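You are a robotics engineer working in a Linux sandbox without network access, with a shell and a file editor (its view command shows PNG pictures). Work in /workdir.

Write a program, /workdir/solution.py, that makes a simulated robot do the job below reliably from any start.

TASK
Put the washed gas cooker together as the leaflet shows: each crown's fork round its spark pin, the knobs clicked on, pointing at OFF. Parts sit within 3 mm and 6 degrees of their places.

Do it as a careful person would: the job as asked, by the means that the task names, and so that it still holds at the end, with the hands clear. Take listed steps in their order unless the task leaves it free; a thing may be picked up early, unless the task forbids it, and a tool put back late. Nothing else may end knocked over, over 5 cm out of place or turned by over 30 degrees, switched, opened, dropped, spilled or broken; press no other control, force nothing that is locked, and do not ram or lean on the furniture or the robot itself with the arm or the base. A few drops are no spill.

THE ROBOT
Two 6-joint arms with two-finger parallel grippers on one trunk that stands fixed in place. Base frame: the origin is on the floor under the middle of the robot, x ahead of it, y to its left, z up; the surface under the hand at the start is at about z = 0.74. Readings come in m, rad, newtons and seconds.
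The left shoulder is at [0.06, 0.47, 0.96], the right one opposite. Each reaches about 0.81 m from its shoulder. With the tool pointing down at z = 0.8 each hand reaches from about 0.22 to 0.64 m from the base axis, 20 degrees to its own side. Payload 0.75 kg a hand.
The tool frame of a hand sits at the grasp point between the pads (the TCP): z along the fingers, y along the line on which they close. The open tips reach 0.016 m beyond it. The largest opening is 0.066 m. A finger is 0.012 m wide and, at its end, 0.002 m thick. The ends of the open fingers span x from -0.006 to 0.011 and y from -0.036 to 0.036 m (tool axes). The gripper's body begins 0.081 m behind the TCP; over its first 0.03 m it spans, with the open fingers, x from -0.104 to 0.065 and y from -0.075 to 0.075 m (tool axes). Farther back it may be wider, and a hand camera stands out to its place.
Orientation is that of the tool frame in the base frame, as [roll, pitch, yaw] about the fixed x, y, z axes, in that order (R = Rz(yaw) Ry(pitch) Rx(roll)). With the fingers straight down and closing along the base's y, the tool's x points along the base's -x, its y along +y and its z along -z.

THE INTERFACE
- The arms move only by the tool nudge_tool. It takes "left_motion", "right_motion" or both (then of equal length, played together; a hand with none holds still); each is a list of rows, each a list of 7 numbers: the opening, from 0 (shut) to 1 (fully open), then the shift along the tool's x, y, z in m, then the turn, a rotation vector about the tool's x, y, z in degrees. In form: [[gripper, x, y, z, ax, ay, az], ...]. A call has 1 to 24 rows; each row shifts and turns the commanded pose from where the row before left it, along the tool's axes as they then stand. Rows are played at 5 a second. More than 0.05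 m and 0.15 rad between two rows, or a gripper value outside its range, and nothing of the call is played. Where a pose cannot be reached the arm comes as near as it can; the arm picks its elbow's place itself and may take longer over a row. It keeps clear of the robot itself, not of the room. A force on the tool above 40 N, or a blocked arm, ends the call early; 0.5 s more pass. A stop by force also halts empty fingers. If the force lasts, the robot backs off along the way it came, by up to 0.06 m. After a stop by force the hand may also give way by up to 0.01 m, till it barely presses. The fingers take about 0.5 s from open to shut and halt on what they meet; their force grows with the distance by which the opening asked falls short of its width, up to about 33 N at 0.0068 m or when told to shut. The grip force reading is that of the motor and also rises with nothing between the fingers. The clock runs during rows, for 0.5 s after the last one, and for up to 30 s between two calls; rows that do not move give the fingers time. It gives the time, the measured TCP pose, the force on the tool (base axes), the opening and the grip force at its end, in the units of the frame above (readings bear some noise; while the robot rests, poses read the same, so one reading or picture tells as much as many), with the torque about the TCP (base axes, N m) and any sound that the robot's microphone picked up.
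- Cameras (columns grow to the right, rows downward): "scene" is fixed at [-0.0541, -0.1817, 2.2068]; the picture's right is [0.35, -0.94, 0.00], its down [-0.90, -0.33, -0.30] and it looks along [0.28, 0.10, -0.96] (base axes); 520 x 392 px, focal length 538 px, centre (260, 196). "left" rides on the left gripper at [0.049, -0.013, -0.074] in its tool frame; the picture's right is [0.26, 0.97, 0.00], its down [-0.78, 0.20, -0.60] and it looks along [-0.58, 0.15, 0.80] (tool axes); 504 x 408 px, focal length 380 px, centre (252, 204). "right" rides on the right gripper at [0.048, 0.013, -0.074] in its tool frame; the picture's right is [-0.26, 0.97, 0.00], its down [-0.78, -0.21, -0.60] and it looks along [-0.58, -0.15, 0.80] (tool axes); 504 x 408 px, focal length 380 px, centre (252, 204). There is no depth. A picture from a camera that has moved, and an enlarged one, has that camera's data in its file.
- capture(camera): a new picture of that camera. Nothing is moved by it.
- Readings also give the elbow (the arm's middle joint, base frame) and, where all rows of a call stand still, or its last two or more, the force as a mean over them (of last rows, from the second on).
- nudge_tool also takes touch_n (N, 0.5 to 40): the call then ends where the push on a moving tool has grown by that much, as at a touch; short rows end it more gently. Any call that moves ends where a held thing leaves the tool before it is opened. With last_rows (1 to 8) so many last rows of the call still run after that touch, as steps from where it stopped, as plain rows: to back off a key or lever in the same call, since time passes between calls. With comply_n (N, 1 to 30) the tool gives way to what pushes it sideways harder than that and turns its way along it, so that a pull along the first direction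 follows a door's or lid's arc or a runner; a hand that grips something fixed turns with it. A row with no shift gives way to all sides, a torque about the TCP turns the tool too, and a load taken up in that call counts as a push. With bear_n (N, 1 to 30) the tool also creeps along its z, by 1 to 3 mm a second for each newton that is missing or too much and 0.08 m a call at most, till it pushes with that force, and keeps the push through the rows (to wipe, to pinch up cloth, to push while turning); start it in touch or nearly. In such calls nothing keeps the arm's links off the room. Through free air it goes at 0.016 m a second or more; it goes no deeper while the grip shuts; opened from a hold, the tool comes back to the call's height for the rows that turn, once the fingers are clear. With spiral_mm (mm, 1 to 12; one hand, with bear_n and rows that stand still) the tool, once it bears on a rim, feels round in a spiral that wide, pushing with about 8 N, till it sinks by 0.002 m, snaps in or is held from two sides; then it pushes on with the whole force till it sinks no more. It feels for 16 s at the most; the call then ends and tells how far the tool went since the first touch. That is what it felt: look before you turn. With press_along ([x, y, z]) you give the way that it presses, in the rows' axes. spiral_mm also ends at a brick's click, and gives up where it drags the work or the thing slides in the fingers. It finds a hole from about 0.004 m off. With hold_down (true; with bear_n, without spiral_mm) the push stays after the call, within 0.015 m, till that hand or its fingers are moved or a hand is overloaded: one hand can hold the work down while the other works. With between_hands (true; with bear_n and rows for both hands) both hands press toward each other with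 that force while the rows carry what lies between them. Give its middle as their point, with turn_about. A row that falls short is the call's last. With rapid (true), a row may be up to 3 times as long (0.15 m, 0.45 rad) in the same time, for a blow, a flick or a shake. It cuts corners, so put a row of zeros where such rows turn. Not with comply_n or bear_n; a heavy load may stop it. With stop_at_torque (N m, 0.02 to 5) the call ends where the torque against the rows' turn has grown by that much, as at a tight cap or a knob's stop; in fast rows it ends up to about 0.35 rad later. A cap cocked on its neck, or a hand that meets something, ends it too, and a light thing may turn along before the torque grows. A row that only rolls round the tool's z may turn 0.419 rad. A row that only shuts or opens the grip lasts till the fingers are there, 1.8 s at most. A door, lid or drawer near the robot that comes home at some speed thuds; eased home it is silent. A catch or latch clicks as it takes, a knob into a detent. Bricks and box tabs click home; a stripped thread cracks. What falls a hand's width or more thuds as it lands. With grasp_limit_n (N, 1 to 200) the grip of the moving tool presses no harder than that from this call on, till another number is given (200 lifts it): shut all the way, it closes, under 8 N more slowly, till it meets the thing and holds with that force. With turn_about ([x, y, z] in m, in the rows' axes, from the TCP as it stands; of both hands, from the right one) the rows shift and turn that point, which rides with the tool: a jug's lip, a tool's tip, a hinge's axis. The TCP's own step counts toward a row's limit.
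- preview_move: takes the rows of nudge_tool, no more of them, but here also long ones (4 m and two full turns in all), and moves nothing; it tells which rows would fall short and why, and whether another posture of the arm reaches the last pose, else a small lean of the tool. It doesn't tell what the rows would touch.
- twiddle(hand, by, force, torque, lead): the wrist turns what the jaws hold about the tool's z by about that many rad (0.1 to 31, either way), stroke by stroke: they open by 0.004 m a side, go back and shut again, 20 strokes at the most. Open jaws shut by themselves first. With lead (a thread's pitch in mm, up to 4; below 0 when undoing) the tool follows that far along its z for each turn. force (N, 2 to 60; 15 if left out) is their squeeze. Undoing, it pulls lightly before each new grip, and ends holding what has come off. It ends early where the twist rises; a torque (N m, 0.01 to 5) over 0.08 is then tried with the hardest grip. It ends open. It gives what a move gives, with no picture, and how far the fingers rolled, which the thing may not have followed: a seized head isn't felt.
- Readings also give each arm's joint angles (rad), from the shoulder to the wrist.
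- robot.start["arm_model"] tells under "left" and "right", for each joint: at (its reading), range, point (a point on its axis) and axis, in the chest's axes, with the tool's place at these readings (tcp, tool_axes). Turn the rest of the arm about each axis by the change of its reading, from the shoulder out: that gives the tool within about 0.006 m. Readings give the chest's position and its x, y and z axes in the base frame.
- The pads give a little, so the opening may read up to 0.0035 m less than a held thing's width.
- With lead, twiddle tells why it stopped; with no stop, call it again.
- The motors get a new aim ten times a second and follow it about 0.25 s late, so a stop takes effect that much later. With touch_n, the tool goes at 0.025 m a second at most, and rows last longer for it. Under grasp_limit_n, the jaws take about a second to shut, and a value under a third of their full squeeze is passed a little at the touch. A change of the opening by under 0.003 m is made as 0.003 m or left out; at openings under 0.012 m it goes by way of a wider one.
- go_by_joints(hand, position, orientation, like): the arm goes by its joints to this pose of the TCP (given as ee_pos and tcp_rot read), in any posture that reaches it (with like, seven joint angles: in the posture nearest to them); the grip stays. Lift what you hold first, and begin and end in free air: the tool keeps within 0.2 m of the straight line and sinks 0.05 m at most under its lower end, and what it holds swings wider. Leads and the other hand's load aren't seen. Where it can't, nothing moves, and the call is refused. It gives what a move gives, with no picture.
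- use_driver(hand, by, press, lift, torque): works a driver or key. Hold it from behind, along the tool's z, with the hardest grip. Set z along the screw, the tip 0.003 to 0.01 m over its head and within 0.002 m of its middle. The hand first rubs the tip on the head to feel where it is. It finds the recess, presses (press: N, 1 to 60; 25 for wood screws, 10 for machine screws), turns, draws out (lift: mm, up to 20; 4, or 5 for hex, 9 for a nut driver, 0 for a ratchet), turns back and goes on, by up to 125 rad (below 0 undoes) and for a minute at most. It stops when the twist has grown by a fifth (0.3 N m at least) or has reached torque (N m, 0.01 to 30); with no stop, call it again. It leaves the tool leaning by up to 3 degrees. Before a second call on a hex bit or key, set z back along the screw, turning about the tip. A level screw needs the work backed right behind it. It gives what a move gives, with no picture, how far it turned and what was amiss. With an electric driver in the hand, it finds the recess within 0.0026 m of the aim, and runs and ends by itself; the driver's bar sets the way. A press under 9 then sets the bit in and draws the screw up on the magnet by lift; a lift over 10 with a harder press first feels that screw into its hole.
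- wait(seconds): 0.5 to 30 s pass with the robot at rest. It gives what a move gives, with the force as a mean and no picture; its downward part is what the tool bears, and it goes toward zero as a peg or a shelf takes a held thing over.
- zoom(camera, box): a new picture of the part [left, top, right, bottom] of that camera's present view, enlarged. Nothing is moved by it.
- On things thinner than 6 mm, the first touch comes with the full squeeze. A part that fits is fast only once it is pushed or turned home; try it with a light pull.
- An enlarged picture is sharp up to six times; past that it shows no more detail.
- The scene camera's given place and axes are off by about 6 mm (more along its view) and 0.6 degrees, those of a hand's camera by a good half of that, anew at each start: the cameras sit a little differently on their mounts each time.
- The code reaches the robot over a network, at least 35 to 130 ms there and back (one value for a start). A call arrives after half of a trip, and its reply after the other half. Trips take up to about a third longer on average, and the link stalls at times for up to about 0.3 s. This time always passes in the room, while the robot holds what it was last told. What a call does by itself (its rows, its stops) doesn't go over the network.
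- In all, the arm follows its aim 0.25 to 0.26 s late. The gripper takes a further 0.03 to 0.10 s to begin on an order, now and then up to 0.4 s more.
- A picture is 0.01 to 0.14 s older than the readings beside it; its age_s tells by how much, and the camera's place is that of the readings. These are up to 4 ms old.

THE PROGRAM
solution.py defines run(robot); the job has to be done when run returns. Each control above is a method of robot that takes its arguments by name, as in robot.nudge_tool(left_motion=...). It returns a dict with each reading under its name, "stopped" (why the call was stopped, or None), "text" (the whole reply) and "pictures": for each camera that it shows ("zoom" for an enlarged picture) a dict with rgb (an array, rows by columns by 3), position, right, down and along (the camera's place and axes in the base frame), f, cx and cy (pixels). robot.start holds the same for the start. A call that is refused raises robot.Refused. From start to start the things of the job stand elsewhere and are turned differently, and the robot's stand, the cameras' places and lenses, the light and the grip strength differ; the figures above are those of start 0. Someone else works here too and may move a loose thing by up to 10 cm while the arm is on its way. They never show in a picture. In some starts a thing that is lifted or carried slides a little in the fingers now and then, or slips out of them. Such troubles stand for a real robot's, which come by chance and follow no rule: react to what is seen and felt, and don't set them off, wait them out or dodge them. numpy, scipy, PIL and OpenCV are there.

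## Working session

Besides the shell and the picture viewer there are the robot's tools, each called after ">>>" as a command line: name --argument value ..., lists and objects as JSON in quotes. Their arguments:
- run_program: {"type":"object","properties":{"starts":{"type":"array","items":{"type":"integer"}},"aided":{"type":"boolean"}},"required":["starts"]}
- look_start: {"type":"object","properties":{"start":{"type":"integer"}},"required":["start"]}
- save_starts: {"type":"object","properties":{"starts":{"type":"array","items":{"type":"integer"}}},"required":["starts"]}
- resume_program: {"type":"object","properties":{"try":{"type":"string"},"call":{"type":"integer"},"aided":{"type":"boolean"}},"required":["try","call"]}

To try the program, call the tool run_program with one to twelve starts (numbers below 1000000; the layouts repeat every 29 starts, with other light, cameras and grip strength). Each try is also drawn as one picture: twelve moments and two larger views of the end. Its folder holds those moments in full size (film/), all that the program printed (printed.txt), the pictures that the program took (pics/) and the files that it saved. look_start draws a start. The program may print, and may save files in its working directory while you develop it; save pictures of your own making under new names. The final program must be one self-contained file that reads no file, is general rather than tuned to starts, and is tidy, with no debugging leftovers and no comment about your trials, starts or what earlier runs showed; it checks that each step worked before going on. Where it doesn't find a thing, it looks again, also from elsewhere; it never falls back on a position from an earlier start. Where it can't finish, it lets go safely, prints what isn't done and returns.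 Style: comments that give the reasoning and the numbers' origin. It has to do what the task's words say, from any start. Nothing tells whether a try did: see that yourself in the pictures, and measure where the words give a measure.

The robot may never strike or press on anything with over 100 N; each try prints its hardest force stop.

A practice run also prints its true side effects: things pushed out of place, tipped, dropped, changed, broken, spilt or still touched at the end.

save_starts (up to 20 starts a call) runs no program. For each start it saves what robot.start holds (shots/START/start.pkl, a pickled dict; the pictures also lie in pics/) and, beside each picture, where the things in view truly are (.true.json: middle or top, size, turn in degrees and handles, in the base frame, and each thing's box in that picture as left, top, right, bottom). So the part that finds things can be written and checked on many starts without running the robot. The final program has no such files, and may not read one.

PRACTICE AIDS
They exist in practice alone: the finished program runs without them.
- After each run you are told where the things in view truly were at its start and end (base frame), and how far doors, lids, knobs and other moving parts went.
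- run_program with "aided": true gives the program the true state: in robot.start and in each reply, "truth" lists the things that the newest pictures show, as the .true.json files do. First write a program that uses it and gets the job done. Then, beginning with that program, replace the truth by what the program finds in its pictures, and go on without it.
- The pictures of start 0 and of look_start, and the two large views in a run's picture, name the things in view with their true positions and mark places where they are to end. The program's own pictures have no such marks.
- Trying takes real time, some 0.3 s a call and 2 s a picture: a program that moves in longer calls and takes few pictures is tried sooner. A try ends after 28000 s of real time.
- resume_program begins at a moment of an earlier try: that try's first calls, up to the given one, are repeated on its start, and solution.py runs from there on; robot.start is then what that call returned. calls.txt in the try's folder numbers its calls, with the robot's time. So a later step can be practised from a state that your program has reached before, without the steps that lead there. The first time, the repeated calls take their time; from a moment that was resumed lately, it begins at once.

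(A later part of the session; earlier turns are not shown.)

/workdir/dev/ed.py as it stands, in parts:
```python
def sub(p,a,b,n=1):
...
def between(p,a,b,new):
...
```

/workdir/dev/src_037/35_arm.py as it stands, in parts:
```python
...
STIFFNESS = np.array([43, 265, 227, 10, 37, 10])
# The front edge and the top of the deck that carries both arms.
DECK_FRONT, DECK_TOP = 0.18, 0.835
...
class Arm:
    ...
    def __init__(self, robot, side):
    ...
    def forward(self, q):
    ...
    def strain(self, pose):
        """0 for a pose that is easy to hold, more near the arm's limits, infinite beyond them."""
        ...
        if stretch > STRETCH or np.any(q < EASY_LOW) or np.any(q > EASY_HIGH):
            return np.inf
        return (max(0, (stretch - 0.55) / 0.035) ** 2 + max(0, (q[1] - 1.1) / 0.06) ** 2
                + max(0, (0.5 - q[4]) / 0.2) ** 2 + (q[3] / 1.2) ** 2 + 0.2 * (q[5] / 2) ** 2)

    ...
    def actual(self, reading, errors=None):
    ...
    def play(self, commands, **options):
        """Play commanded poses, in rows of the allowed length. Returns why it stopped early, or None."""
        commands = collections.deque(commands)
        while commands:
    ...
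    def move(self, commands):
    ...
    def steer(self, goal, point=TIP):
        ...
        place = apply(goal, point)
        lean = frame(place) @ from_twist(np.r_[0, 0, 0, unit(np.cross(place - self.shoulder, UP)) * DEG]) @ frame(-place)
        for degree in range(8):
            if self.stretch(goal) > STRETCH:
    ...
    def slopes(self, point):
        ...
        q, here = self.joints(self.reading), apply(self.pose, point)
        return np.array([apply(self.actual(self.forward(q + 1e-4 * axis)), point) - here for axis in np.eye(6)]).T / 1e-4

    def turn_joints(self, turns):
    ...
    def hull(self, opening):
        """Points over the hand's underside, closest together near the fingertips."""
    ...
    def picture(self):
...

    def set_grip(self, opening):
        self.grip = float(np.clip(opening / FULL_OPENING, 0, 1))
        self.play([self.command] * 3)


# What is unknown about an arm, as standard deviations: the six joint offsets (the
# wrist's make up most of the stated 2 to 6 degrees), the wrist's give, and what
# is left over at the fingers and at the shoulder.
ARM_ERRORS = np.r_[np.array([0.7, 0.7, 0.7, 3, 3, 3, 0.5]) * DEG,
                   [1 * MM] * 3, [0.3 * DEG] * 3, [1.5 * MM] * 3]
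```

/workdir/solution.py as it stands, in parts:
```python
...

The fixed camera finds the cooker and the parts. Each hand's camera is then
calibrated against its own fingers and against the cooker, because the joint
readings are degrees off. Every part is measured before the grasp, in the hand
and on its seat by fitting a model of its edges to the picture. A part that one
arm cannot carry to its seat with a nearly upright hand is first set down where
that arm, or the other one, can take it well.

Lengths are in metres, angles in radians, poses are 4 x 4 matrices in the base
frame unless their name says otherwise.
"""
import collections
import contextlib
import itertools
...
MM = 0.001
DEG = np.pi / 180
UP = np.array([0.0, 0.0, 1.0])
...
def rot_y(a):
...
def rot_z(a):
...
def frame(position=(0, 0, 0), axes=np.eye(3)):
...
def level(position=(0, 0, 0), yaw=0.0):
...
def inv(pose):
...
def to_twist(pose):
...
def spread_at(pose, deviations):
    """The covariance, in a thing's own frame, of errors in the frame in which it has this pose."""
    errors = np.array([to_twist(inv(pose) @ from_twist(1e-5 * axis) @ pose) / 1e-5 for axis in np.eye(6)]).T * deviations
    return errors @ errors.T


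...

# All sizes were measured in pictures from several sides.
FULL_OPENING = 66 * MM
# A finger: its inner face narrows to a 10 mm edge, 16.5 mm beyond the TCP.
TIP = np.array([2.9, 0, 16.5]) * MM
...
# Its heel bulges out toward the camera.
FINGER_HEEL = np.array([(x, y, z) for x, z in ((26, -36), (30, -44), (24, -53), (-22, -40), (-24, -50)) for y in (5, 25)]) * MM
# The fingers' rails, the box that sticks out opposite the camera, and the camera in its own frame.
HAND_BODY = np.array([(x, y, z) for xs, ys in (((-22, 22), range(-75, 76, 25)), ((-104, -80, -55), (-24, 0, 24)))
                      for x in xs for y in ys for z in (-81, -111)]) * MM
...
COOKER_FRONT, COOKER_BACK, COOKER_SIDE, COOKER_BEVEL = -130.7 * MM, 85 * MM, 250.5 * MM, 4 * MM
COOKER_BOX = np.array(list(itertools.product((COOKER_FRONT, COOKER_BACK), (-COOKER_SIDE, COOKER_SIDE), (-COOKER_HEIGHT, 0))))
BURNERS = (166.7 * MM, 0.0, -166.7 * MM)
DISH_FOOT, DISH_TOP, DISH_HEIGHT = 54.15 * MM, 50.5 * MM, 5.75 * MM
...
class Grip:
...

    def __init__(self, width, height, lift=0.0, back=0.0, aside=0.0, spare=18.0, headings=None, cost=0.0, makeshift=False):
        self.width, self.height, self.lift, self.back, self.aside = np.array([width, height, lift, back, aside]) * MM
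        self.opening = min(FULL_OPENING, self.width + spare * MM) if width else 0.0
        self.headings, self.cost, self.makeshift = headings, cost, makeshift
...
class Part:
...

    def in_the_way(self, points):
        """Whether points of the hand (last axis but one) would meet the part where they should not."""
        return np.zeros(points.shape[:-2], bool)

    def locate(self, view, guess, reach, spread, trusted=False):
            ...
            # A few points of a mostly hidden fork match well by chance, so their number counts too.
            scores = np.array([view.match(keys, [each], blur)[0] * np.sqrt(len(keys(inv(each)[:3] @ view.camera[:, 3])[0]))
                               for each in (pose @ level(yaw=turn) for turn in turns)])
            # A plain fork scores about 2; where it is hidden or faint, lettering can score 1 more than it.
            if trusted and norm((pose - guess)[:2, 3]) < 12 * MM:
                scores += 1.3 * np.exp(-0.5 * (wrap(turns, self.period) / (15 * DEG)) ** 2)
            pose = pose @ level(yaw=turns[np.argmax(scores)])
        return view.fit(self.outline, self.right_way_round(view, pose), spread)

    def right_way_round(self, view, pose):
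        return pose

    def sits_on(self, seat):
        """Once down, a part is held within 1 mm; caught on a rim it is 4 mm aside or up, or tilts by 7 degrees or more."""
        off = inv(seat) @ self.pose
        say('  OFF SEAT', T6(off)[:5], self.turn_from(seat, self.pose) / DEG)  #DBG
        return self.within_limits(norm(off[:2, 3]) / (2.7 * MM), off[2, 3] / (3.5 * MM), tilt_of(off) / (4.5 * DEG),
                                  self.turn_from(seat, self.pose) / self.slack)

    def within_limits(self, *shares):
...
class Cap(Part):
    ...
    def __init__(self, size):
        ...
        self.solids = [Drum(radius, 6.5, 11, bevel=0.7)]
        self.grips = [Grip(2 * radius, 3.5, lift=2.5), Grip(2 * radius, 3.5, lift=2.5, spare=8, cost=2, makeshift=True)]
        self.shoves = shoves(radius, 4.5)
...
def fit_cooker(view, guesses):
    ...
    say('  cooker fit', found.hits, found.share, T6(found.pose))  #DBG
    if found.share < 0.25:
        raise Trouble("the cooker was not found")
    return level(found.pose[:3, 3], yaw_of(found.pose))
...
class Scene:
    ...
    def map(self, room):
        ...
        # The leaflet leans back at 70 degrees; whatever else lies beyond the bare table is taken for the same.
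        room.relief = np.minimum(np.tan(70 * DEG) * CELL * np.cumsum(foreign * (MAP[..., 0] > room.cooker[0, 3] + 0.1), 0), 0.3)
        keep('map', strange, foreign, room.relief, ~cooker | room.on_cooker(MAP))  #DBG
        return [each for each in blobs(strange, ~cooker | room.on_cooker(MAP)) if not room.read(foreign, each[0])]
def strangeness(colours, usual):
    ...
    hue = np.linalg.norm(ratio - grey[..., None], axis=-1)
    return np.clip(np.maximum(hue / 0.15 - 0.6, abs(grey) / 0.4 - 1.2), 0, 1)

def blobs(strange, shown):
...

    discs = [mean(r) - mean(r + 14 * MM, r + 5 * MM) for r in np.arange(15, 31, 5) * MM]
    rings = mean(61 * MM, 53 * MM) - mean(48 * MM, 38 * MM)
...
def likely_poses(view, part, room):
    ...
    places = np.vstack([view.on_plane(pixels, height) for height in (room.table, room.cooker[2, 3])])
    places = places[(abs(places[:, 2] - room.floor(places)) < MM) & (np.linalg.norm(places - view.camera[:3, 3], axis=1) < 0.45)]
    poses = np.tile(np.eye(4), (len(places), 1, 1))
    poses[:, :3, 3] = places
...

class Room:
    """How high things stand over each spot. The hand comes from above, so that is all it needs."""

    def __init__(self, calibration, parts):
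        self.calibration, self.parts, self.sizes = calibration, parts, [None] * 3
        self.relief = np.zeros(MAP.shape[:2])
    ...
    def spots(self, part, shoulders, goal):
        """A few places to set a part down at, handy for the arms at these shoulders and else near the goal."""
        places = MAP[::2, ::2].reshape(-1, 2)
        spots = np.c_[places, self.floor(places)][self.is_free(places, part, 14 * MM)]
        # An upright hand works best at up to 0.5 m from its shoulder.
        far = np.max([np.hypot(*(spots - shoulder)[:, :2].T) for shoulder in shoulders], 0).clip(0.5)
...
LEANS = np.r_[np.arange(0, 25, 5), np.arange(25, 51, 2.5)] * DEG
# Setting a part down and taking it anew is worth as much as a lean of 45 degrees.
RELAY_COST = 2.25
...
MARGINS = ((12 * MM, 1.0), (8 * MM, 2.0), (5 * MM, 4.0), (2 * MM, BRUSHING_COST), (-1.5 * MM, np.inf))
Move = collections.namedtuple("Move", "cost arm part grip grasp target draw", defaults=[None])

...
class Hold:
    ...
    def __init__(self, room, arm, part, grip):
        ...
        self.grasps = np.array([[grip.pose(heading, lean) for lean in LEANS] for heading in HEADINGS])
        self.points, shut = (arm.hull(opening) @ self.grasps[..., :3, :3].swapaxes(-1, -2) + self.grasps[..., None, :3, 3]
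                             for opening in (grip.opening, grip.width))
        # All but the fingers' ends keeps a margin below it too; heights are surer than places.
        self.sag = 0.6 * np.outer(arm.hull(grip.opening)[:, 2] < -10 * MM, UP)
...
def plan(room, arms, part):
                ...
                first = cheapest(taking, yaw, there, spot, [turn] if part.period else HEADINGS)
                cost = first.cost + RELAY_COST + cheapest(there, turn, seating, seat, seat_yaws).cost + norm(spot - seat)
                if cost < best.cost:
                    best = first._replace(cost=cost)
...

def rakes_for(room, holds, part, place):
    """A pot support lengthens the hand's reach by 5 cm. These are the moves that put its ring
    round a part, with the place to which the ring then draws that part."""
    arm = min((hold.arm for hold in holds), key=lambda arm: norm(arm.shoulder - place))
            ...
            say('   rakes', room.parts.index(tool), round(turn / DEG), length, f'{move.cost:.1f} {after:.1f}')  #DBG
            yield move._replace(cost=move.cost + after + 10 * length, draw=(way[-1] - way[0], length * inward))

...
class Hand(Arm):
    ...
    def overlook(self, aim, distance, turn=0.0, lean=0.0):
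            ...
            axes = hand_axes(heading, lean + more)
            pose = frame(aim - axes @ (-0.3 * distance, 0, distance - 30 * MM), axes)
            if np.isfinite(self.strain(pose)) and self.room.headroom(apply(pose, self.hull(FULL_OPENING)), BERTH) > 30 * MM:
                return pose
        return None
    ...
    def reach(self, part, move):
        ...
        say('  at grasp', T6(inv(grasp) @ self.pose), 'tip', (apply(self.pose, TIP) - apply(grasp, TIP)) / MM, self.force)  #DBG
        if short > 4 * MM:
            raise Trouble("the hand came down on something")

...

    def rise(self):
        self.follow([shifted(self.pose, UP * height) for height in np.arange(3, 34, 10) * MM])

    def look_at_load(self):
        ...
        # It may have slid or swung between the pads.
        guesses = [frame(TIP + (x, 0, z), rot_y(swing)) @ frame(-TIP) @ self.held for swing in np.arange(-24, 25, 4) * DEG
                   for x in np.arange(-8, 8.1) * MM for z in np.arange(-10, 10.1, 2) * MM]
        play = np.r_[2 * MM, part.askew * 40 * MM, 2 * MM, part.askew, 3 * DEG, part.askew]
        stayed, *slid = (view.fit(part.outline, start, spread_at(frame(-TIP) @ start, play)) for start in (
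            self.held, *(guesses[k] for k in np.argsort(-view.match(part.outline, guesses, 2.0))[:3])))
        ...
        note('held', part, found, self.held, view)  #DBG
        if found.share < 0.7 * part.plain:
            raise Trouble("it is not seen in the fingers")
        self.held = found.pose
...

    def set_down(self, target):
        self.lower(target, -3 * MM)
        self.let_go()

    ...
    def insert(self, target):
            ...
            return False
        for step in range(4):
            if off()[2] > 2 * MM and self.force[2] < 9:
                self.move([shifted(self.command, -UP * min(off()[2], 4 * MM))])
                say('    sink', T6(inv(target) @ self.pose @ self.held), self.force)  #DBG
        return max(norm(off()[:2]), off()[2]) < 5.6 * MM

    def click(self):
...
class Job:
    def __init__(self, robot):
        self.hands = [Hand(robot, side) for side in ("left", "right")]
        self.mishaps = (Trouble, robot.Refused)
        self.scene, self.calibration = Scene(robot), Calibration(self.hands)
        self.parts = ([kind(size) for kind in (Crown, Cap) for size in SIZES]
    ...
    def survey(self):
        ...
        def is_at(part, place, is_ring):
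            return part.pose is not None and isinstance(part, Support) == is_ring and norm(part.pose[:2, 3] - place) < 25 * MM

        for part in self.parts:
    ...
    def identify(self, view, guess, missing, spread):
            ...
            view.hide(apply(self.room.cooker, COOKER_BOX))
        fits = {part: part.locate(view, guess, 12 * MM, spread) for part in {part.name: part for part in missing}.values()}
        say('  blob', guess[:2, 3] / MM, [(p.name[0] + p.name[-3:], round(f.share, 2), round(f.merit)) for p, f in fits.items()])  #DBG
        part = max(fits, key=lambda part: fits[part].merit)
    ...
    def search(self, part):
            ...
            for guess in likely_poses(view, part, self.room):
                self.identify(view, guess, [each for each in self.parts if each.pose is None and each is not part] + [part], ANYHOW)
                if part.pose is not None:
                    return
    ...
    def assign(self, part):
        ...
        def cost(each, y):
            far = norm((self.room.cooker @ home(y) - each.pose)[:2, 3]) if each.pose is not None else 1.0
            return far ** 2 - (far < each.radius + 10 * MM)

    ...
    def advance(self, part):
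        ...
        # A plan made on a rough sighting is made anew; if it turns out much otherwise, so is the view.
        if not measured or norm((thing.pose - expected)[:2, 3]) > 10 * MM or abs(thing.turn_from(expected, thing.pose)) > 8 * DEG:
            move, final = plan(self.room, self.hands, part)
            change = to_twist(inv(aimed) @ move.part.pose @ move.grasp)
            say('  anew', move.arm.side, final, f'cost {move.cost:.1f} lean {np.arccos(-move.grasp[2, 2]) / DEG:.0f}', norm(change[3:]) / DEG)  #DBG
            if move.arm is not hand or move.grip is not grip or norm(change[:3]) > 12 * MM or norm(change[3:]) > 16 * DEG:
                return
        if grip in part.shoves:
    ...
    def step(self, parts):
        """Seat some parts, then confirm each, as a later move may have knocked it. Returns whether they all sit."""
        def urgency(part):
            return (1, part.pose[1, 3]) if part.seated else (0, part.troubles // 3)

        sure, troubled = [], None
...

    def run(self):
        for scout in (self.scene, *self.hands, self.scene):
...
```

```bash
cd /workdir/dev; cat src/20_vision.py src/25_solids.py src/40_calib.py; cat build.sh
```

```text
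# ---------------------------------------------------------------- fitting edges

class View:
    """A picture with its camera. An outline is a function of the eye's place in a
    thing's own frame that gives points on the visible edges and their directions."""

    def __init__(self, picture):
        self.rgb, self.f = np.asarray(picture["rgb"]), picture["f"]
        self.centre = np.array([picture["cx"], picture["cy"]]) - 0.5
        axes = np.array([picture["right"], picture["down"], picture["along"]]).T
        self.given = frame(picture["position"], Rotation.from_matrix(axes).as_matrix())
        self.camera = self.given
        self.free = np.zeros(self.rgb.shape[:2], np.uint8)
        self.free[3:-3, 3:-3] = 1
        # The root evens out the contrast between black parts and bright steel.
        image = cv2.GaussianBlur(16 * np.sqrt(self.rgb.astype(np.float32) + 4), (0, 0), 0.8)
        self.gx = cv2.Sobel(image, cv2.CV_32F, 1, 0) / 8
        self.gy = cv2.Sobel(image, cv2.CV_32F, 0, 1) / 8
        self.fields = {}

    def project(self, points):
        """Pixels of points given in the camera's frame."""
        return self.centre + self.f * points[..., :2] / np.maximum(points[..., 2:], 1e-3)

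    def pixels(self, points):
        return self.project(apply(inv(self.camera), points))

    def on_plane(self, pixels, height):
        rays = np.c_[(np.atleast_2d(pixels) - self.centre) / self.f, np.ones(np.size(pixels) // 2)]
        rays = rays @ self.camera[:3, :3].T
        return self.camera[:3, 3] + rays * (height - self.camera[2, 3]) / rays[:, 2:]

    def sample(self, image, pixels):
        if not pixels.size:
            return np.zeros(pixels.shape[:2] + image.shape[2:])
        return cv2.remap(image, pixels.astype(np.float32), None, cv2.INTER_LINEAR)

    def is_free(self, pixels):
        return self.sample(self.free, pixels[None])[0] > 0

    def hide(self, points, margin=3):
        """Mask out the hull of these points (base frame) as standing in the way."""
        local = apply(inv(self.camera), points)
        pixels = self.project(local[local[:, 2] > 0.005])
        if len(pixels) > 2:
            hull = cv2.convexHull(np.clip(pixels, -5000, 5000).round().astype(np.int32))
            cv2.fillConvexPoly(self.free, hull, 0)
            cv2.polylines(self.free, [hull], True, 0, 2 * margin + 1)
        self.fields = {}

    def scale(self, pose):
        """Pixels per metre at this place."""
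        return self.f / norm(pose[:3, 3] - self.camera[:3, 3])

    def brightness(self, points):
        """The median grey value at those of the points that are in view."""
        pixels = self.pixels(points)
        values = self.sample(self.rgb, pixels[None])[0][self.is_free(pixels)]
        return float(np.median(values)) if len(values) else np.nan

    def _trace(self, local, directions):
        pixels = self.project(local)
        return pixels, unit(self.project(local + 1e-4 * directions) - pixels)

    def match(self, outline, poses, blur):
        """For each pose, how well edges in the picture run along the outline (about 0 to 1)."""
        if blur not in self.fields:
            power = (self.gx ** 2 + self.gy ** 2).mean(2) + 2.5 ** 2
            doubled = np.dstack([(self.gy ** 2 - self.gx ** 2).mean(2), (-2 * self.gx * self.gy).mean(2)])
            self.fields[blur] = cv2.GaussianBlur(doubled * (self.free / power)[..., None], (0, 0), blur)
        poses = inv(self.camera) @ np.array(poses)
        points, directions = outline(inv(poses[len(poses) // 2])[:3, 3])
        if not len(points):
            return np.zeros(len(poses))
        scores = []
        for batch in np.array_split(poses.astype(np.float32), len(poses) // 500 + 1):
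            axes = batch[:, :3, :3].transpose(0, 2, 1)
            pixels, t = self._trace(points @ axes + batch[:, None, :3, 3], directions @ axes)
            got = self.sample(self.fields[blur], pixels)
            scores.append((got[..., 0] * (t[..., 0] ** 2 - t[..., 1] ** 2)
                           + got[..., 1] * 2 * t[..., 0] * t[..., 1]).mean(1))
        return np.concatenate(scores)

    def edges(self, pixels, along, reach):
        """The offset across `along` to the likeliest edge near each pixel, and its weight."""
        across = np.stack([along[:, 1], -along[:, 0]], 1)
        steps = np.arange(-reach - 1, reach + 1.01, 0.5)
        slope = 0
        for side in (-1.5, 0, 1.5):
            at = (pixels + side * along)[:, None] + steps[None, :, None] * across[:, None]
            slope = slope + (self.sample(self.gx, at) * across[:, 0, None, None]
                             + self.sample(self.gy, at) * across[:, 1, None, None]) / 3
        slope = np.sqrt((slope ** 2).mean(2))
        a, b, c = slope[:, :-2], slope[:, 1:-1], slope[:, 2:]
        weight = np.where((b > a) & (b >= c) & (b > 1), b * b / (b * b + 9), 0)
        offset = steps[1:-1] + 0.25 * np.clip((a - c) / np.minimum(a - 2 * b + c, -1e-6), -1, 1)
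        best = np.arange(len(b)), (weight * np.exp(-0.5 * (offset / (0.6 * reach)) ** 2)).argmax(1)
        return across, offset[best], weight[best]

    def fit(self, outline, prior, spread, start=None, reaches=(6, 5, 4, 3, 3, 2, 2)):
        """Pull a pose onto the picture's edges.

        `spread` is the covariance of the pose about `prior` (or its six standard
        deviations) in the thing's own frame; `reaches` are the search widths in
        pixels, one for each round."""
        spread = np.diag(np.square(spread)) if np.ndim(spread) == 1 else spread
        stiffness = np.linalg.inv(spread)
        pose = prior if start is None else start
        for reach in reaches:
            seen = inv(self.camera) @ pose
            points, directions = outline(inv(seen)[:3, 3])
            local = apply(seen, points)
            pixels, along = self._trace(local, directions @ seen[:3, :3].T)
            keep = self.is_free(pixels) & (local[:, 2] > 0.02)
            if keep.sum() < 8:
                return Fit(pose, np.zeros((6, 6)), 0.0, 0.0)
            points, local = points[keep], local[keep]
            across, offset, weight = self.edges(pixels[keep], along[keep], reach)
            pull = np.c_[across, -(across * local[:, :2]).sum(1) / local[:, 2]] * self.f / local[:, 2:]
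            pull = pull @ seen[:3, :3]
            slopes = np.c_[pull, np.cross(points, pull)]
            away, step = to_twist(inv(prior) @ pose), np.zeros(6)
            for _ in range(5):
                trust = weight / (1 + ((offset - slopes @ step) / (0.3 * reach)) ** 2)
                information = slopes.T @ (slopes * trust[:, None])
                step = np.linalg.solve(information + stiffness, slopes.T @ (trust * offset) - stiffness @ away)
            pose = pose @ from_twist(step)
        hits = (weight * (np.abs(offset - slopes @ step) < 1)).sum()
        return Fit(pose, information, hits, hits / len(weight))


class Fit:
    """A fitted pose. `hits` counts the outline's points that lie within a pixel of
    an edge, weighted by contrast; `share` is their part of those in view."""

    def __init__(self, pose, information, hits, share):
        self.pose, self.information, self.hits, self.share = pose, information, hits, share
        # For telling models apart: up to 35 % of an outline meets edges by chance.
        self.merit = hits - 0.35 * hits / max(share, 1e-6)


def grid(pose, reach, step):
    """Poses shifted over a level square round `pose`."""
    steps = np.arange(-reach, reach + step / 2, step)
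    poses = np.tile(pose, (len(steps) ** 2, 1, 1))
    poses[:, :2, 3] += np.array(list(itertools.product(steps, steps)))
    return poses


def ring(centre, radius, count):
    """Points of a level circle, their directions and their outward normals."""
    angles = (np.arange(count) + 0.5) * 2 * np.pi / count
    out = np.c_[np.cos(angles), np.sin(angles), np.zeros(count)]
    return np.asarray(centre) + radius * out, np.cross(UP, out), out


def circle(centre, radius, count, eye=None, facing=0.0, rise=0.0):
    """A level circle. With an eye, only where the wall at it faces the eye; the
    wall's normal rises by `rise` for a cone, and a negative radius looks inward."""
    points, directions, out = ring(centre, abs(radius), count)
    if eye is None:
        return points, directions
    normals = unit(np.sign(radius) * out + rise * UP)
    keep = (normals * unit(eye - points)).sum(1) > facing
    return points[keep], directions[keep]


def line(a, b, count):
    a, b = np.array(a, float), np.array(b, float)
    return a + np.outer((np.arange(count) + 0.5) / count, b - a), np.tile(unit(b - a), (count, 1))


def rod(a, b, radius, count, eye):
    """The two sides of a round rod, as the eye sees them."""
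    points, directions = line(a, b, count)
    toward = eye - a - directions[0] * ((eye - a) @ directions[0])
    sine = radius / norm(toward)
    side = np.cross(directions[0], unit(toward)) * np.sqrt(max(0, 1 - sine ** 2))
    return [(points + radius * (sine * unit(toward) + s * side), directions) for s in (1, -1)]


def joined(edges):
    return np.vstack([e[0] for e in edges]), np.vstack([e[1] for e in edges])


# ---------------------------------------------------------------- solids

def rim(points, along, a, b, bevel, eye, crease):
    """What shows of a rounded edge between faces with the normals `a` and `b`: its
    silhouette, and with `crease` also the edge itself where both faces are in view."""
    toward = unit(eye - points)
    fa, fb = (a * toward).sum(1, keepdims=True), (b * toward).sum(1, keepdims=True)
    keep = ((fa * fb < 0) | (crease & (fa > 0.15) & (fb > 0.15)))[:, 0]
    return (points + bevel * (unit(abs(fb) * a + abs(fa) * b) - a - b))[keep], along[keep]


class Drum:
    """An upright round solid, hollow if it has a bore. Sizes are given in mm."""

    def __init__(self, radius, low, high, bore=0.0, bevel=0.0, crease=False, count=72):
        self.radius, self.low, self.high, self.bore, self.bevel = np.array([radius, low, high, bore, bevel]) * MM
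        self.crease, self.count = crease, count

    def contains(self, points):
        r, z = np.hypot(points[..., 0], points[..., 1]), points[..., 2]
        return (r < self.radius) & (r >= self.bore) & (z > self.low) & (z < self.high)

    def edges(self, eye):
        found = []
        for radius, side in ((self.radius, 1), (self.bore, -1))[:1 + (self.bore > 0)]:
            for height, face in ((self.high, UP), (self.low, -UP)):
                points, along, out = ring(height * UP, radius, self.count)
                found.append(rim(points, along, side * out, face, self.bevel, eye, False))
                if self.crease:
                    # The wall and its bevel mirror the table, so the visible edge is where the flat face begins.
                    toward = unit(eye - points)
                    keep = np.minimum((side * out * toward).sum(1), toward @ face) > 0.15
                    found.append(((points - side * self.bevel * out)[keep], along[keep]))
        if np.hypot(*eye[:2]) > 2 * self.radius:
            found += rod((self.low + self.bevel) * UP, (self.high - self.bevel) * UP, self.radius, 4, eye)
        return found

    def hulls(self):
        """Convex pieces; a thin ring is cut up, so that its opening stays free."""
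        points = np.stack([ring(z * UP, r, 24)[0] for z in (self.low, self.high) for r in (self.bore, self.radius)], 1)
        if self.bore < 0.8 * self.radius:
            return [points.reshape(-1, 3)]
        return list(np.concatenate([points, np.roll(points, 1, 0)], 1))


class Block:
    """A box between two corners (mm), turned by `yaw` about the thing's axis."""

    def __init__(self, low, high, bevel=0.0, yaw=0.0, step=2.0, crease=False):
        self.bounds, self.bevel, self.axes = np.array([low, high]) * MM, bevel * MM, rot_z(yaw)
        self.crease = crease
        lines = []
        for k, i, j in ((0, 1, 2), (1, 2, 0), (2, 0, 1)):
            for si, sj in itertools.product((0, 1), repeat=2):
                ends = self.bounds.copy()
                ends[:, i], ends[:, j] = self.bounds[si, i], self.bounds[sj, j]
                ends[:, k] += self.bevel, -self.bevel
                points, along = line(*ends, int(round((high[k] - low[k]) / step, 1)) or 1)
                faces = (2 * si - 1) * np.eye(3)[i], (2 * sj - 1) * np.eye(3)[j]
                lines.append(np.stack(np.broadcast_arrays(points, along, *faces)))
        self.lines = np.concatenate(lines, 1) @ self.axes.T

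    def contains(self, points):
        local = points @ self.axes
        return ((local > self.bounds[0]) & (local < self.bounds[1])).all(-1)

    def edges(self, eye):
        return [rim(*self.lines, self.bevel, eye, self.crease)]

    def hulls(self):
        return [np.array(list(itertools.product(*self.bounds.T))) @ self.axes.T]


def solid_outline(solids, blockers=()):
    """The outline of some solids, less what they or the `blockers` hide."""
    def outline(eye):
        points, along = joined([edge for solid in solids for edge in solid.edges(eye)])
        rays = points[:, None] + np.geomspace(3 * MM, 70 * MM, 24)[:, None] * unit(eye - points)[:, None]
        hidden = np.any([solid.contains(rays).any(1) for solid in (*solids, *blockers)], 0)
        return points[~hidden], along[~hidden]
    return outline


# ---------------------------------------------------------------- calibration

def find_mount(arm, view):
    """The camera's true pose in the hand, from where the open fingers show."""
    view.camera = arm.nominal_mount
    outline = finger_outline(arm.width)
    steps = np.arange(-9, 9.1, 1.5) * MM
    guesses = [frame(shift) for shift in itertools.product(steps, repeat=3)]
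    start = guesses[view.match(outline, guesses, 2.0).argmax()]
    # The mount is off by about 3 mm and a quarter of a degree.
    found = view.fit(outline, frame(), [3 * MM] * 3 + [0.25 * DEG] * 3, start, (8, 6, 5, 4, 3, 3, 2, 2))
    found.pose = inv(found.pose) @ arm.nominal_mount
    return found


class Calibration:
    """A Kalman filter over the cooker's place and both arms' errors, fed with
    pictures of the cooker from the hands."""

    COOKER_SPREAD = np.array([15 * MM, 15 * MM, 3 * MM, 1.5 * DEG])
    # What a single view departs from the model by: play in the joints, noise in the readings.
    VIEW_SPREAD = np.array([0.5 * MM] * 3 + [0.2 * DEG] * 3)

    def __init__(self, arms):
        self.arms = arms
        self.restart(level((0, 0, TABLE_GUESS + COOKER_HEIGHT)))

    def restart(self, cooker):
        self._enter(np.r_[cooker[:3, 3], yaw_of(cooker), 0 * ARM_ERRORS, 0 * ARM_ERRORS])
        self.forget()

    def forget(self):
        self.covariance = np.diag(np.r_[self.COOKER_SPREAD, ARM_ERRORS, ARM_ERRORS] ** 2)

    def _enter(self, state):
        self.state = state
        for arm in self.arms:
            arm.errors = state[self._slots(arm)]

    def anchor(self):
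        """Keep the cooker where it is reckoned to be, so that all further news goes to the arms."""
        links = self.covariance[:, :4]
        self.covariance = self.covariance - links @ np.linalg.solve(links[:4], links.T)

    @property
    def cooker(self):
        return level(self.state[:3], self.state[3])

    def _slots(self, arm):
        return 4 + len(ARM_ERRORS) * self.arms.index(arm) + np.arange(len(ARM_ERRORS))

    def _cooker_in_hand(self, arm, reading, state):
        return inv(arm.actual(reading, state[self._slots(arm)])) @ level(state[:3], state[3])

    def update(self, arm, view, outline, wide=False):
        """Fit the cooker in a view from `arm`. If it fits, learn from it and move the
        view's camera to where the fit shows it to be."""
        expected = self._cooker_in_hand(arm, view.reading, self.state)
        slopes = np.zeros((6, len(self.state)))
        for k in np.r_[:4, self._slots(arm)]:
            nudged = self.state + 1e-5 * np.eye(len(self.state))[k]
            slopes[:, k] = to_twist(inv(expected) @ self._cooker_in_hand(arm, view.reading, nudged)) / 1e-5
        spread = slopes @ self.covariance @ slopes.T + spread_at(expected, self.VIEW_SPREAD)
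        cooker = self.cooker
        view.camera = cooker @ inv(expected) @ arm.mount
        if wide:
            # Before calibration the camera may look 10 degrees amiss.
            turns = np.arange(-13, 13.1, 0.5) * DEG
            guesses = [view.camera @ from_twist([0, 0, depth, 0, 0, roll]) for roll in np.arange(-6, 7, 2) * DEG
                       for depth in (-10 * MM, 0, 10 * MM)]
            pans = np.tile(np.eye(4), (len(turns) ** 2, 1, 1))
            pans[:, :3, :3] = Rotation.from_rotvec([(a, b, 0) for a in turns for b in turns]).as_matrix()
            guesses = np.concatenate([g @ pans @ inv(view.camera) @ cooker for g in guesses])
            scores = view.match(outline, guesses, 2.5)
            fits = [view.fit(outline, cooker, 4 * spread, guesses[k], (10, 8, 6, 5, 4, 3, 3, 2, 2))
                    for k in np.argsort(-scores)[:12:2]]
        else:
            guesses = grid(cooker, 4 * MM, 0.5 * MM)
            starts = (cooker, guesses[view.match(outline, guesses, 1.0).argmax()])
            fits = [view.fit(outline, cooker, 4 * spread, start, (5, 4, 3, 3, 2, 2)) for start in starts]
        # Edge points err alike by about 2 pixels, hence the factors of 4.
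        found = max(fits, key=lambda fit: fit.hits)
        found.good = found.hits > 15 and found.share > 0.3
        if found.good:
            after = np.linalg.inv(np.linalg.inv(spread) + found.information / 4)
            gain = self.covariance @ slopes.T @ np.linalg.inv(spread)
            self._enter(self.state + gain @ to_twist(inv(cooker) @ found.pose))
            self.covariance = self.covariance - gain @ (spread - after) @ gain.T
            view.camera = self.cooker @ inv(found.pose) @ view.camera
        return found


#!/bin/bash
cd /workdir
if [ "$1" = final ]; then cat dev/src/*.py | grep -v '#DBG$' > solution.py; else cat dev/src/*.py dev/dbg.py "$@" > solution.py; fi
python -m py_compile solution.py && wc -l solution.py
```

```bash
cd /workdir/dev; cp -r src src_039; cat ed.py; grep -v '#DBG$' src/*.py | awk -F: '{l=$0; sub(/^[^:]*:/,"",l); if (length(l)>120) print length(l)": "$1": "substr(l,1,70)}'; python -m pyflakes --version; python -m pycodestyle --version
```

```text
def sub(p,a,b,n=1):
    p='/workdir/dev/src/'+[f for f in __import__('os').listdir('/workdir/dev/src') if f.startswith(p)][0]; s=open(p).read(); assert s.count(a)==n,(p,a,s.count(a)); open(p,'w').write(s.replace(a,b))
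def between(p,a,b,new):
    p='/workdir/dev/src/'+[f for f in __import__('os').listdir('/workdir/dev/src') if f.startswith(p)][0]; s=open(p).read(); assert s.count(a)==1,(p,a,s.count(a)); i=s.index(a); j=s.index(b,i+len(a)) if b else len(s); open(p,'w').write(s[:i]+new+s[j:])
121: src/00_head.py:     errors = np.array([to_twist(inv(pose) @ from_twist(1e-5 * axis) @ 
127: src/30_things.py: FINGER_HEEL = np.array([(x, y, z) for x, z in ((26, -36), (30, -44), (
125: src/30_things.py: COOKER_BOX = np.array(list(itertools.product((COOKER_FRONT, COOKER_BAC
123: src/32_parts.py:     def __init__(self, width, height, lift=0.0, back=0.0, aside=0.0, s
123: src/32_parts.py:             scores = np.array([view.match(keys, [each], blur)[0] * np.
123: src/32_parts.py:         """Once down, a part is held within 1 mm; caught on a rim it i
121: src/35_arm.py:         lean = frame(place) @ from_twist(np.r_[0, 0, 0, unit(np.cross(
121: src/35_arm.py:         return np.array([apply(self.actual(self.forward(q + 1e-4 * axi
128: src/50_survey.py:         room.relief = np.minimum(np.tan(70 * DEG) * CELL * np.cumsum(f
129: src/50_survey.py:     places = places[(abs(places[:, 2] - room.floor(places)) < MM) & (n
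122: src/55_room.py:         self.points, shut = (arm.hull(opening) @ self.grasps[..., :3, 
121: src/55_room.py:                 cost = first.cost + RELAY_COST + cheapest(there, turn,
125: src/55_room.py:             way = place + np.outer((0.5, 1), rot_z(yaw + HEADINGS[h]) 
134: src/55_room.py:             if np.isfinite(costs[h].min()) and room.is_free(way, part,
124: src/55_room.py:                 yield Move(costs[h].min() + after, arm, part, grip, pu
124: src/60_hand.py:             if np.isfinite(self.strain(pose)) and self.room.headroom(a
122: src/60_hand.py:         guesses = [frame(TIP + (x, 0, z), rot_y(swing)) @ frame(-TIP) 
126: src/70_job.py:             return part.pose is not None and isinstance(part, Support)
123: src/70_job.py:         fits = {part: part.locate(view, guess, 12 * MM, spread) for pa
132: src/70_job.py:                 self.identify(view, guess, [each for each in self.part
130: src/70_job.py:         if not measured or norm((thing.pose - expected)[:2, 3]) > 10 *
122: src/70_job.py:             if move.arm is not hand or move.grip is not grip or norm(c
python3.13: No module named pyflakes
python3.13: No module named pycodestyle
```

```bash
cd /workdir/dev; python - <<'EOF'
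from ed import *
# ---- head
between('00','The fixed camera finds the cooker and the parts.','Lengths are in metres','''The fixed camera finds the cooker and the parts. Each hand's camera is then
calibrated against its own fingers and against the cooker, because the joint
readings are degrees off. Every part is measured before the grasp, in the hand
and on its seat by fitting a model of its edges to the picture. A part that one
arm cannot carry to its seat with a nearly upright hand is first set down where
that arm, or the other one, can take it well. One that no grasp reaches is
shoved clear with shut fingers, or drawn in with a pot support.

Whatever goes amiss raises Trouble: the hands are freed, the part is looked for
anew, and the next attempt is made from another side.

''')
sub('00','''    errors = np.array([to_twist(inv(pose) @ from_twist(1e-5 * axis) @ pose) / 1e-5 for axis in np.eye(6)]).T * deviations
    return errors @ errors.T
''','''    slopes = np.array([to_twist(inv(pose) @ from_twist(1e-5 * axis) @ pose) / 1e-5 for axis in np.eye(6)]).T
    return (slopes * deviations) @ (slopes * deviations).T
''')
# ---- vision
sub('20','''        if blur not in self.fields:
''','''        if blur not in self.fields:
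            # Doubled angles ignore which side of an edge is the bright one. Slopes under 2.5 are mostly grain.
''')
sub('20','''        a, b, c = slope[:, :-2], slope[:, 1:-1], slope[:, 2:]
''','''        # Each peak of the slope is an edge, placed by a parabola; at a slope of 3, just over the grain, it counts half.
        a, b, c = slope[:, :-2], slope[:, 1:-1], slope[:, 2:]
''')
sub('20','''            for _ in range(5):
                trust''','''            # Reweighting lets go of the points that have caught on a shadow or on another thing.
            for _ in range(5):
                trust''')
# ---- things
sub('30','''# All sizes were measured in pictures from several sides.
FULL_OPENING = 66 * MM
''','''# From the robot's description. The other sizes are measured from pictures taken from several sides.
FULL_OPENING = 66 * MM
''')
sub('30','''FINGER_HEEL = np.array([(x, y, z) for x, z in ((26, -36), (30, -44), (24, -53), (-22, -40), (-24, -50)) for y in (5, 25)]) * MM
''','''FINGER_HEEL = np.array([(x, y, z) for x, z in ((26, -36), (30, -44), (24, -53), (-22, -40), (-24, -50))
                        for y in (5, 25)]) * MM
''')
sub('30','''COOKER_BOX = np.array(list(itertools.product((COOKER_FRONT, COOKER_BACK), (-COOKER_SIDE, COOKER_SIDE), (-COOKER_HEIGHT, 0))))
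''','''COOKER_BOX = np.array([(x, y, z) for x in (COOKER_FRONT, COOKER_BACK) for y in (-COOKER_SIDE, COOKER_SIDE)
                       for z in (-COOKER_HEIGHT, 0)])
''')
# ---- parts
sub('32','''    def __init__(self, width, height, lift=0.0, back=0.0, aside=0.0, spare=18.0, headings=None, cost=0.0, makeshift=False):
''','''    def __init__(self, width, height, lift=0.0, back=0.0, aside=0.0, spare=18.0,
                 headings=None, cost=0.0, makeshift=False):
''')
sub('32','''            scores = np.array([view.match(keys, [each], blur)[0] * np.sqrt(len(keys(inv(each)[:3] @ view.camera[:, 3])[0]))
                               for each in (pose @ level(yaw=turn) for turn in turns)])
''','''            turned = [pose @ level(yaw=turn) for turn in turns]
            counts = [len(keys(inv(each)[:3] @ view.camera[:, 3])[0]) for each in turned]
            scores = np.array([view.match(keys, [each], blur)[0] for each in turned]) * np.sqrt(counts)
''')
sub('32','''            pose = pose @ level(yaw=turns[np.argmax(scores)])
''','''            pose = turned[np.argmax(scores)]
''')
sub('32','''        """Once down, a part is held within 1 mm; caught on a rim it is 4 mm aside or up, or tilts by 7 degrees or more."""
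''','''        """Once down, a part is held within 1 mm. Caught on a rim, it is 4 mm aside or up,
        or tilts by 7 degrees or more. The limits lie between the two."""
''')
sub('32','''        return self.within_limits(norm(off[:2, 3]) / (2.7 * MM), off[2, 3] / (3.5 * MM), tilt_of(off) / (4.5 * DEG),
                                  self.turn_from(seat, self.pose) / self.slack)
''','''        return self.within_limits(norm(off[:2, 3]) / (2.7 * MM), off[2, 3] / (3.5 * MM),
                                  tilt_of(off) / (4.5 * DEG), self.turn_from(seat, self.pose) / self.slack)
''')
sub('32','''    def in_the_way(self, points):
        x, y, z''','''    def in_the_way(self, points):
        """The fingers keep a millimetre off the fork."""
        x, y, z''')
sub('32','''        self.grips = [Grip(2 * radius, 3.5, lift=2.5), Grip''','''        # With the tips 3 mm below its rim; opened less, the fingers get into tighter places.
        self.grips = [Grip(2 * radius, 3.5, lift=2.5), Grip''')
sub('32','''    def right_way_round(self, view, pose):
        mark''','''    def right_way_round(self, view, pose):
        """The ridge looks alike from both ends but for its white mark."""
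        mark''')
sub('32','''    def right_way_round(self, view, pose):
        return pose
''','''    def right_way_round(self, view, pose):
        """Settle what the outline alone leaves open."""
        return pose
''')
# ---- arm
sub('35','''        lean = frame(place) @ from_twist(np.r_[0, 0, 0, unit(np.cross(place - self.shoulder, UP)) * DEG]) @ frame(-place)
''','''        axis = unit(np.cross(place - self.shoulder, UP))
        lean = frame(place) @ from_twist(np.r_[0, 0, 0, axis * DEG]) @ frame(-place)
''')
sub('35','''        return np.array([apply(self.actual(self.forward(q + 1e-4 * axis)), point) - here for axis in np.eye(6)]).T / 1e-4
''','''        nudged = [apply(self.actual(self.forward(q + 1e-4 * axis)), point) for axis in np.eye(6)]
        return (np.array(nudged) - here).T / 1e-4
''')
sub('35','''        """Play commanded poses, in rows of the allowed length. Returns why it stopped early, or None."""
''','''        """Play commanded poses, in rows just under the allowed 0.05 m and 0.15 rad.
        Returns why it stopped early, or None."""
''')
sub('35','''            return np.inf
        return (max(0, (stretch''','''            return np.inf
        # A long reach, a low shoulder, a nearly straight wrist, a rolled forearm and a wound-up hand.
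        return (max(0, (stretch''')
sub('35','''    def set_grip(self, opening):
''','''    def set_grip(self, opening):
        """Three rows at rest give the fingers their half second."""
''')
# move ARM_ERRORS up with the other constants
between('35','\n\n# What is unknown about an arm',None,'\n\n')
sub('35','''# The front edge and the top of the deck''','''# What is unknown about an arm, as standard deviations: the six joint offsets (the
# wrist's make up most of the stated 2 to 6 degrees), the wrist's give, and what
# is left over at the fingers and at the shoulder.
ARM_ERRORS = np.r_[np.array([0.7, 0.7, 0.7, 3, 3, 3, 0.5]) * DEG,
                   [1 * MM] * 3, [0.3 * DEG] * 3, [1.5 * MM] * 3]
# The front edge and the top of the deck''')
# ---- survey
sub('50','''        room.relief = np.minimum(np.tan(70 * DEG) * CELL * np.cumsum(foreign * (MAP[..., 0] > room.cooker[0, 3] + 0.1), 0), 0.3)
''','''        behind = foreign * (MAP[..., 0] > room.cooker[0, 3] + 0.1)
        room.relief = np.minimum(np.tan(70 * DEG) * CELL * np.cumsum(behind, 0), 0.3)
''')
sub('50','''    places = places[(abs(places[:, 2] - room.floor(places)) < MM) & (np.linalg.norm(places - view.camera[:3, 3], axis=1) < 0.45)]
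''','''    # Beyond 45 cm a knob is under 30 pixels wide.
    near = np.linalg.norm(places - view.camera[:3, 3], axis=1) < 0.45
    places = places[near & (abs(places[:, 2] - room.floor(places)) < MM)]
''')
sub('50','''    return np.clip(np.maximum(hue / 0.15''','''    # A shadow keeps the hue, and over half of the brightness.
    return np.clip(np.maximum(hue / 0.15''')
sub('50','''    discs = [mean(r)''','''    # Knobs, crowns and caps are 16 to 30 mm in radius; a support's ring runs from 55 to 60 mm.
    discs = [mean(r)''')
sub('50','''    if found.share < 0.25:
''','''    # So little of an outline meets edges anywhere.
    if found.share < 0.25:
''')
# ---- room
sub('55','''        self.points, shut = (arm.hull(opening) @ self.grasps[..., :3, :3].swapaxes(-1, -2) + self.grasps[..., None, :3, 3]
                             for opening in (grip.opening, grip.width))
''','''        axes, places = self.grasps[..., :3, :3].swapaxes(-1, -2), self.grasps[..., None, :3, 3]
        self.points, shut = (arm.hull(opening) @ axes + places for opening in (grip.opening, grip.width))
''')
sub('55','''                cost = first.cost + RELAY_COST + cheapest(there, turn, seating, seat, seat_yaws).cost + norm(spot - seat)
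''','''                second = cheapest(there, turn, seating, seat, seat_yaws)
                cost = first.cost + RELAY_COST + second.cost + norm(spot - seat)
''')
between('55','''            way = place + np.outer((0.5, 1), rot_z''','''

def rakes_for''','''            away = rot_z(yaw + HEADINGS[h]) @ unit(np.array([grip.back, -grip.aside, 0]))
            way = place + np.outer((0.5, 1), away * length)
            is_clear = room.is_free(way, part, 2 * MM).all() and np.all(room.floor(way) == room.floor(place))
            if is_clear and np.isfinite(costs[h].min()):
                cost = costs[h].min() + min(hold.least(way[1], yaw) for hold in holds)
                yield Move(cost, arm, part, grip, pusher.grasps[h, costs[h].argmin()], level(way[1], yaw))
''')
sub('55','''            yield move._replace(cost=move.cost + after + 10 * length''','''            # The part may stray in the ring, so 10 cm more of drawing count as much as a lean of 30 degrees.
            yield move._replace(cost=move.cost + after + 10 * length''')
sub('55','''# Setting a part down and taking it anew is worth''','''# Costs are in units of a lean of 30 degrees, and grow with its square.
# Setting a part down and taking it anew is worth''')
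sub('55','''Move = collections''','''# `grasp` is the hand's pose in the part's frame, and `target` the pose to which the part goes.
# For a rake, `draw` holds the ring's stroke and the shift that it gives to what lies in it.
Move = collections''')
sub('55','''class Room:
    """How high things stand over each spot. The hand comes from above, so that is all it needs."""
''','''class Room:
    """How high things stand over each spot. The hand comes from above, so that is all it needs.

    `relief` maps the height of what is no part of the job, and `bare` the distance to it."""
''')
sub('55','''        places = MAP[::2, ::2].reshape(-1, 2)
''','''        places = MAP[::2, ::2].reshape(-1, 2)
        # A gap of 14 mm lets an open finger in.
''')
# ---- hand
sub('60','''            pose = frame(aim - axes @ (-0.3 * distance, 0, distance - 30 * MM), axes)
            if np.isfinite(self.strain(pose)) and self.room.headroom(apply(pose, self.hull(FULL_OPENING)), BERTH) > 30 * MM:
''','''            # The camera looks across the fingers, so what it shows lies off their line.
            pose = frame(aim - axes @ (-0.3 * distance, 0, distance - 30 * MM), axes)
            is_clear = self.room.headroom(apply(pose, self.hull(FULL_OPENING)), BERTH) > 30 * MM
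            if is_clear and np.isfinite(self.strain(pose)):
''')
sub('60','''        guesses = [frame(TIP + (x, 0, z), rot_y(swing)) @ frame(-TIP) @ self.held for swing in np.arange(-24, 25, 4) * DEG
                   for x in np.arange(-8, 8.1) * MM for z in np.arange(-10, 10.1, 2) * MM]
''','''        guesses = [frame(TIP + (x, 0, z), rot_y(swing)) @ frame(-TIP) @ self.held
                   for swing in np.arange(-24, 25, 4) * DEG
                   for x in np.arange(-8, 8.1) * MM for z in np.arange(-10, 10.1, 2) * MM]
''')
sub('60','''        if short > 4 * MM:
''','''        # Any higher, the pads would get too little of a cap's rim.
        if short > 4 * MM:
''')
sub('60','''    def rise(self):
''','''    def rise(self):
        """Go straight up by enough to clear a socket or a stem."""
''')
sub('60','''        if found.share < 0.7 * part.plain:
''','''        # In the fingers' shadow, less of it shows.
        if found.share < 0.7 * part.plain:
''')
sub('60','''    def set_down(self, target):
''','''    def set_down(self, target):
        """Aim 3 mm too low, as heights are no surer than that, and let go."""
''')
sub('60','''        for step in range(4):
            if off()[2] > 2 * MM''','''        # It is in; let it down the rest of the way, until it bears.
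        for step in range(4):
            if off()[2] > 2 * MM''')
sub('60','''        return max(norm(off()[:2]), off()[2]) < 5.6 * MM
''','''        # Letting go does no harm within twice the measuring error; the check then tells the rest.
        return max(norm(off()[:2]), off()[2]) < 5.6 * MM
''')
# ---- job
sub('70','''        self.mishaps = (Trouble, robot.Refused)
''','''        # A fit to a picture that shows next to nothing may fail numerically; another look mends that too.
        self.mishaps = (Trouble, robot.Refused, ValueError, cv2.error)
''')
sub('70','''            return part.pose is not None and isinstance(part, Support) == is_ring and norm(part.pose[:2, 3] - place) < 25 * MM
''','''            # This camera's places are good to 1 cm, and the middles of two parts are at least 32 mm apart.
            return (part.pose is not None and isinstance(part, Support) == is_ring
                    and norm(part.pose[:2, 3] - place) < 25 * MM)
''')
sub('70','''        fits = {part: part.locate(view, guess, 12 * MM, spread) for part in {part.name: part for part in missing}.values()}
''','''        kinds = {part.name: part for part in missing}.values()
        fits = {part: part.locate(view, guess, 12 * MM, spread) for part in kinds}
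''')
sub('70','''                self.identify(view, guess, [each for each in self.parts if each.pose is None and each is not part] + [part], ANYHOW)
''','''                others = [each for each in self.parts if each.pose is None and each is not part]
                self.identify(view, guess, others + [part], ANYHOW)
''')
sub('70','''            far = norm((self.room.cooker @ home(y) - each.pose)[:2, 3]) if each.pose is not None else 1.0
''','''            # One that is at a seat already keeps it.
            far = norm((self.room.cooker @ home(y) - each.pose)[:2, 3]) if each.pose is not None else 1.0
''')
sub('70','''        if not measured or norm((thing.pose - expected)[:2, 3]) > 10 * MM or abs(thing.turn_from(expected, thing.pose)) > 8 * DEG:
''','''        moved, turned = norm((thing.pose - expected)[:2, 3]), abs(thing.turn_from(expected, thing.pose))
        if not measured or moved > 10 * MM or turned > 8 * DEG:
''')
sub('70','''            if move.arm is not hand or move.grip is not grip or norm(change[:3]) > 12 * MM or norm(change[3:]) > 16 * DEG:
''','''            is_near = norm(change[:3]) <= 12 * MM and norm(change[3:]) <= 16 * DEG
            if not (move.arm is hand and move.grip is grip and is_near):
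''')
sub('70','''        def urgency(part):
''','''        def urgency(part):
            # Loose parts come first; one that keeps giving trouble lets the others pass, which may clear its way.
''')
between('70','''    def run(self):''',None,'''    def work(self):
        for scout in (self.scene, *self.hands, self.scene):
            try:
                self.calibrate(scout)
                self.survey()
                break
            except self.mishaps as trouble:
                print(trouble)
        else:
            return
        # The leaflet's four steps, and a last look at all that the caps do not cover.
        for first, last in ((0, 3), (3, 6), (6, 9), (9, 12), (3, 12)):
            if not self.step(self.parts[first:last]):
                return


def run(robot):
    job = Job(robot)
    try:
        job.work()
    finally:
        job.finish()
''')
EOF
tail -12 src/35_arm.py | cat -A | tail -6; grep -v '#DBG$' src/*.py | awk -F: '{l=$0; sub(/^[^:]*:/,"",l); if (length(l)>120) print length(l)": "$1": "substr(l,1,70)}'; ./build.sh final; grep -n "say(\|keep(\|note(\|before\|T6\|_tb\|options" ../solution.py
```

```text
    def set_grip(self, opening):$
        """Three rows at rest give the fingers their half second."""$
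        self.grip = float(np.clip(opening / FULL_OPENING, 0, 1))$
        self.play([self.command] * 3)$
$
$
1948 solution.py
5:readings are degrees off. Every part is measured before the grasp, in the hand
773:    def play(self, commands, **options):
787:            self._take(self.robot.nudge_tool(**{self.side + "_motion": rows}, **options))
789:            if stopped or options or "out of reach" in self.reply["text"]:
```

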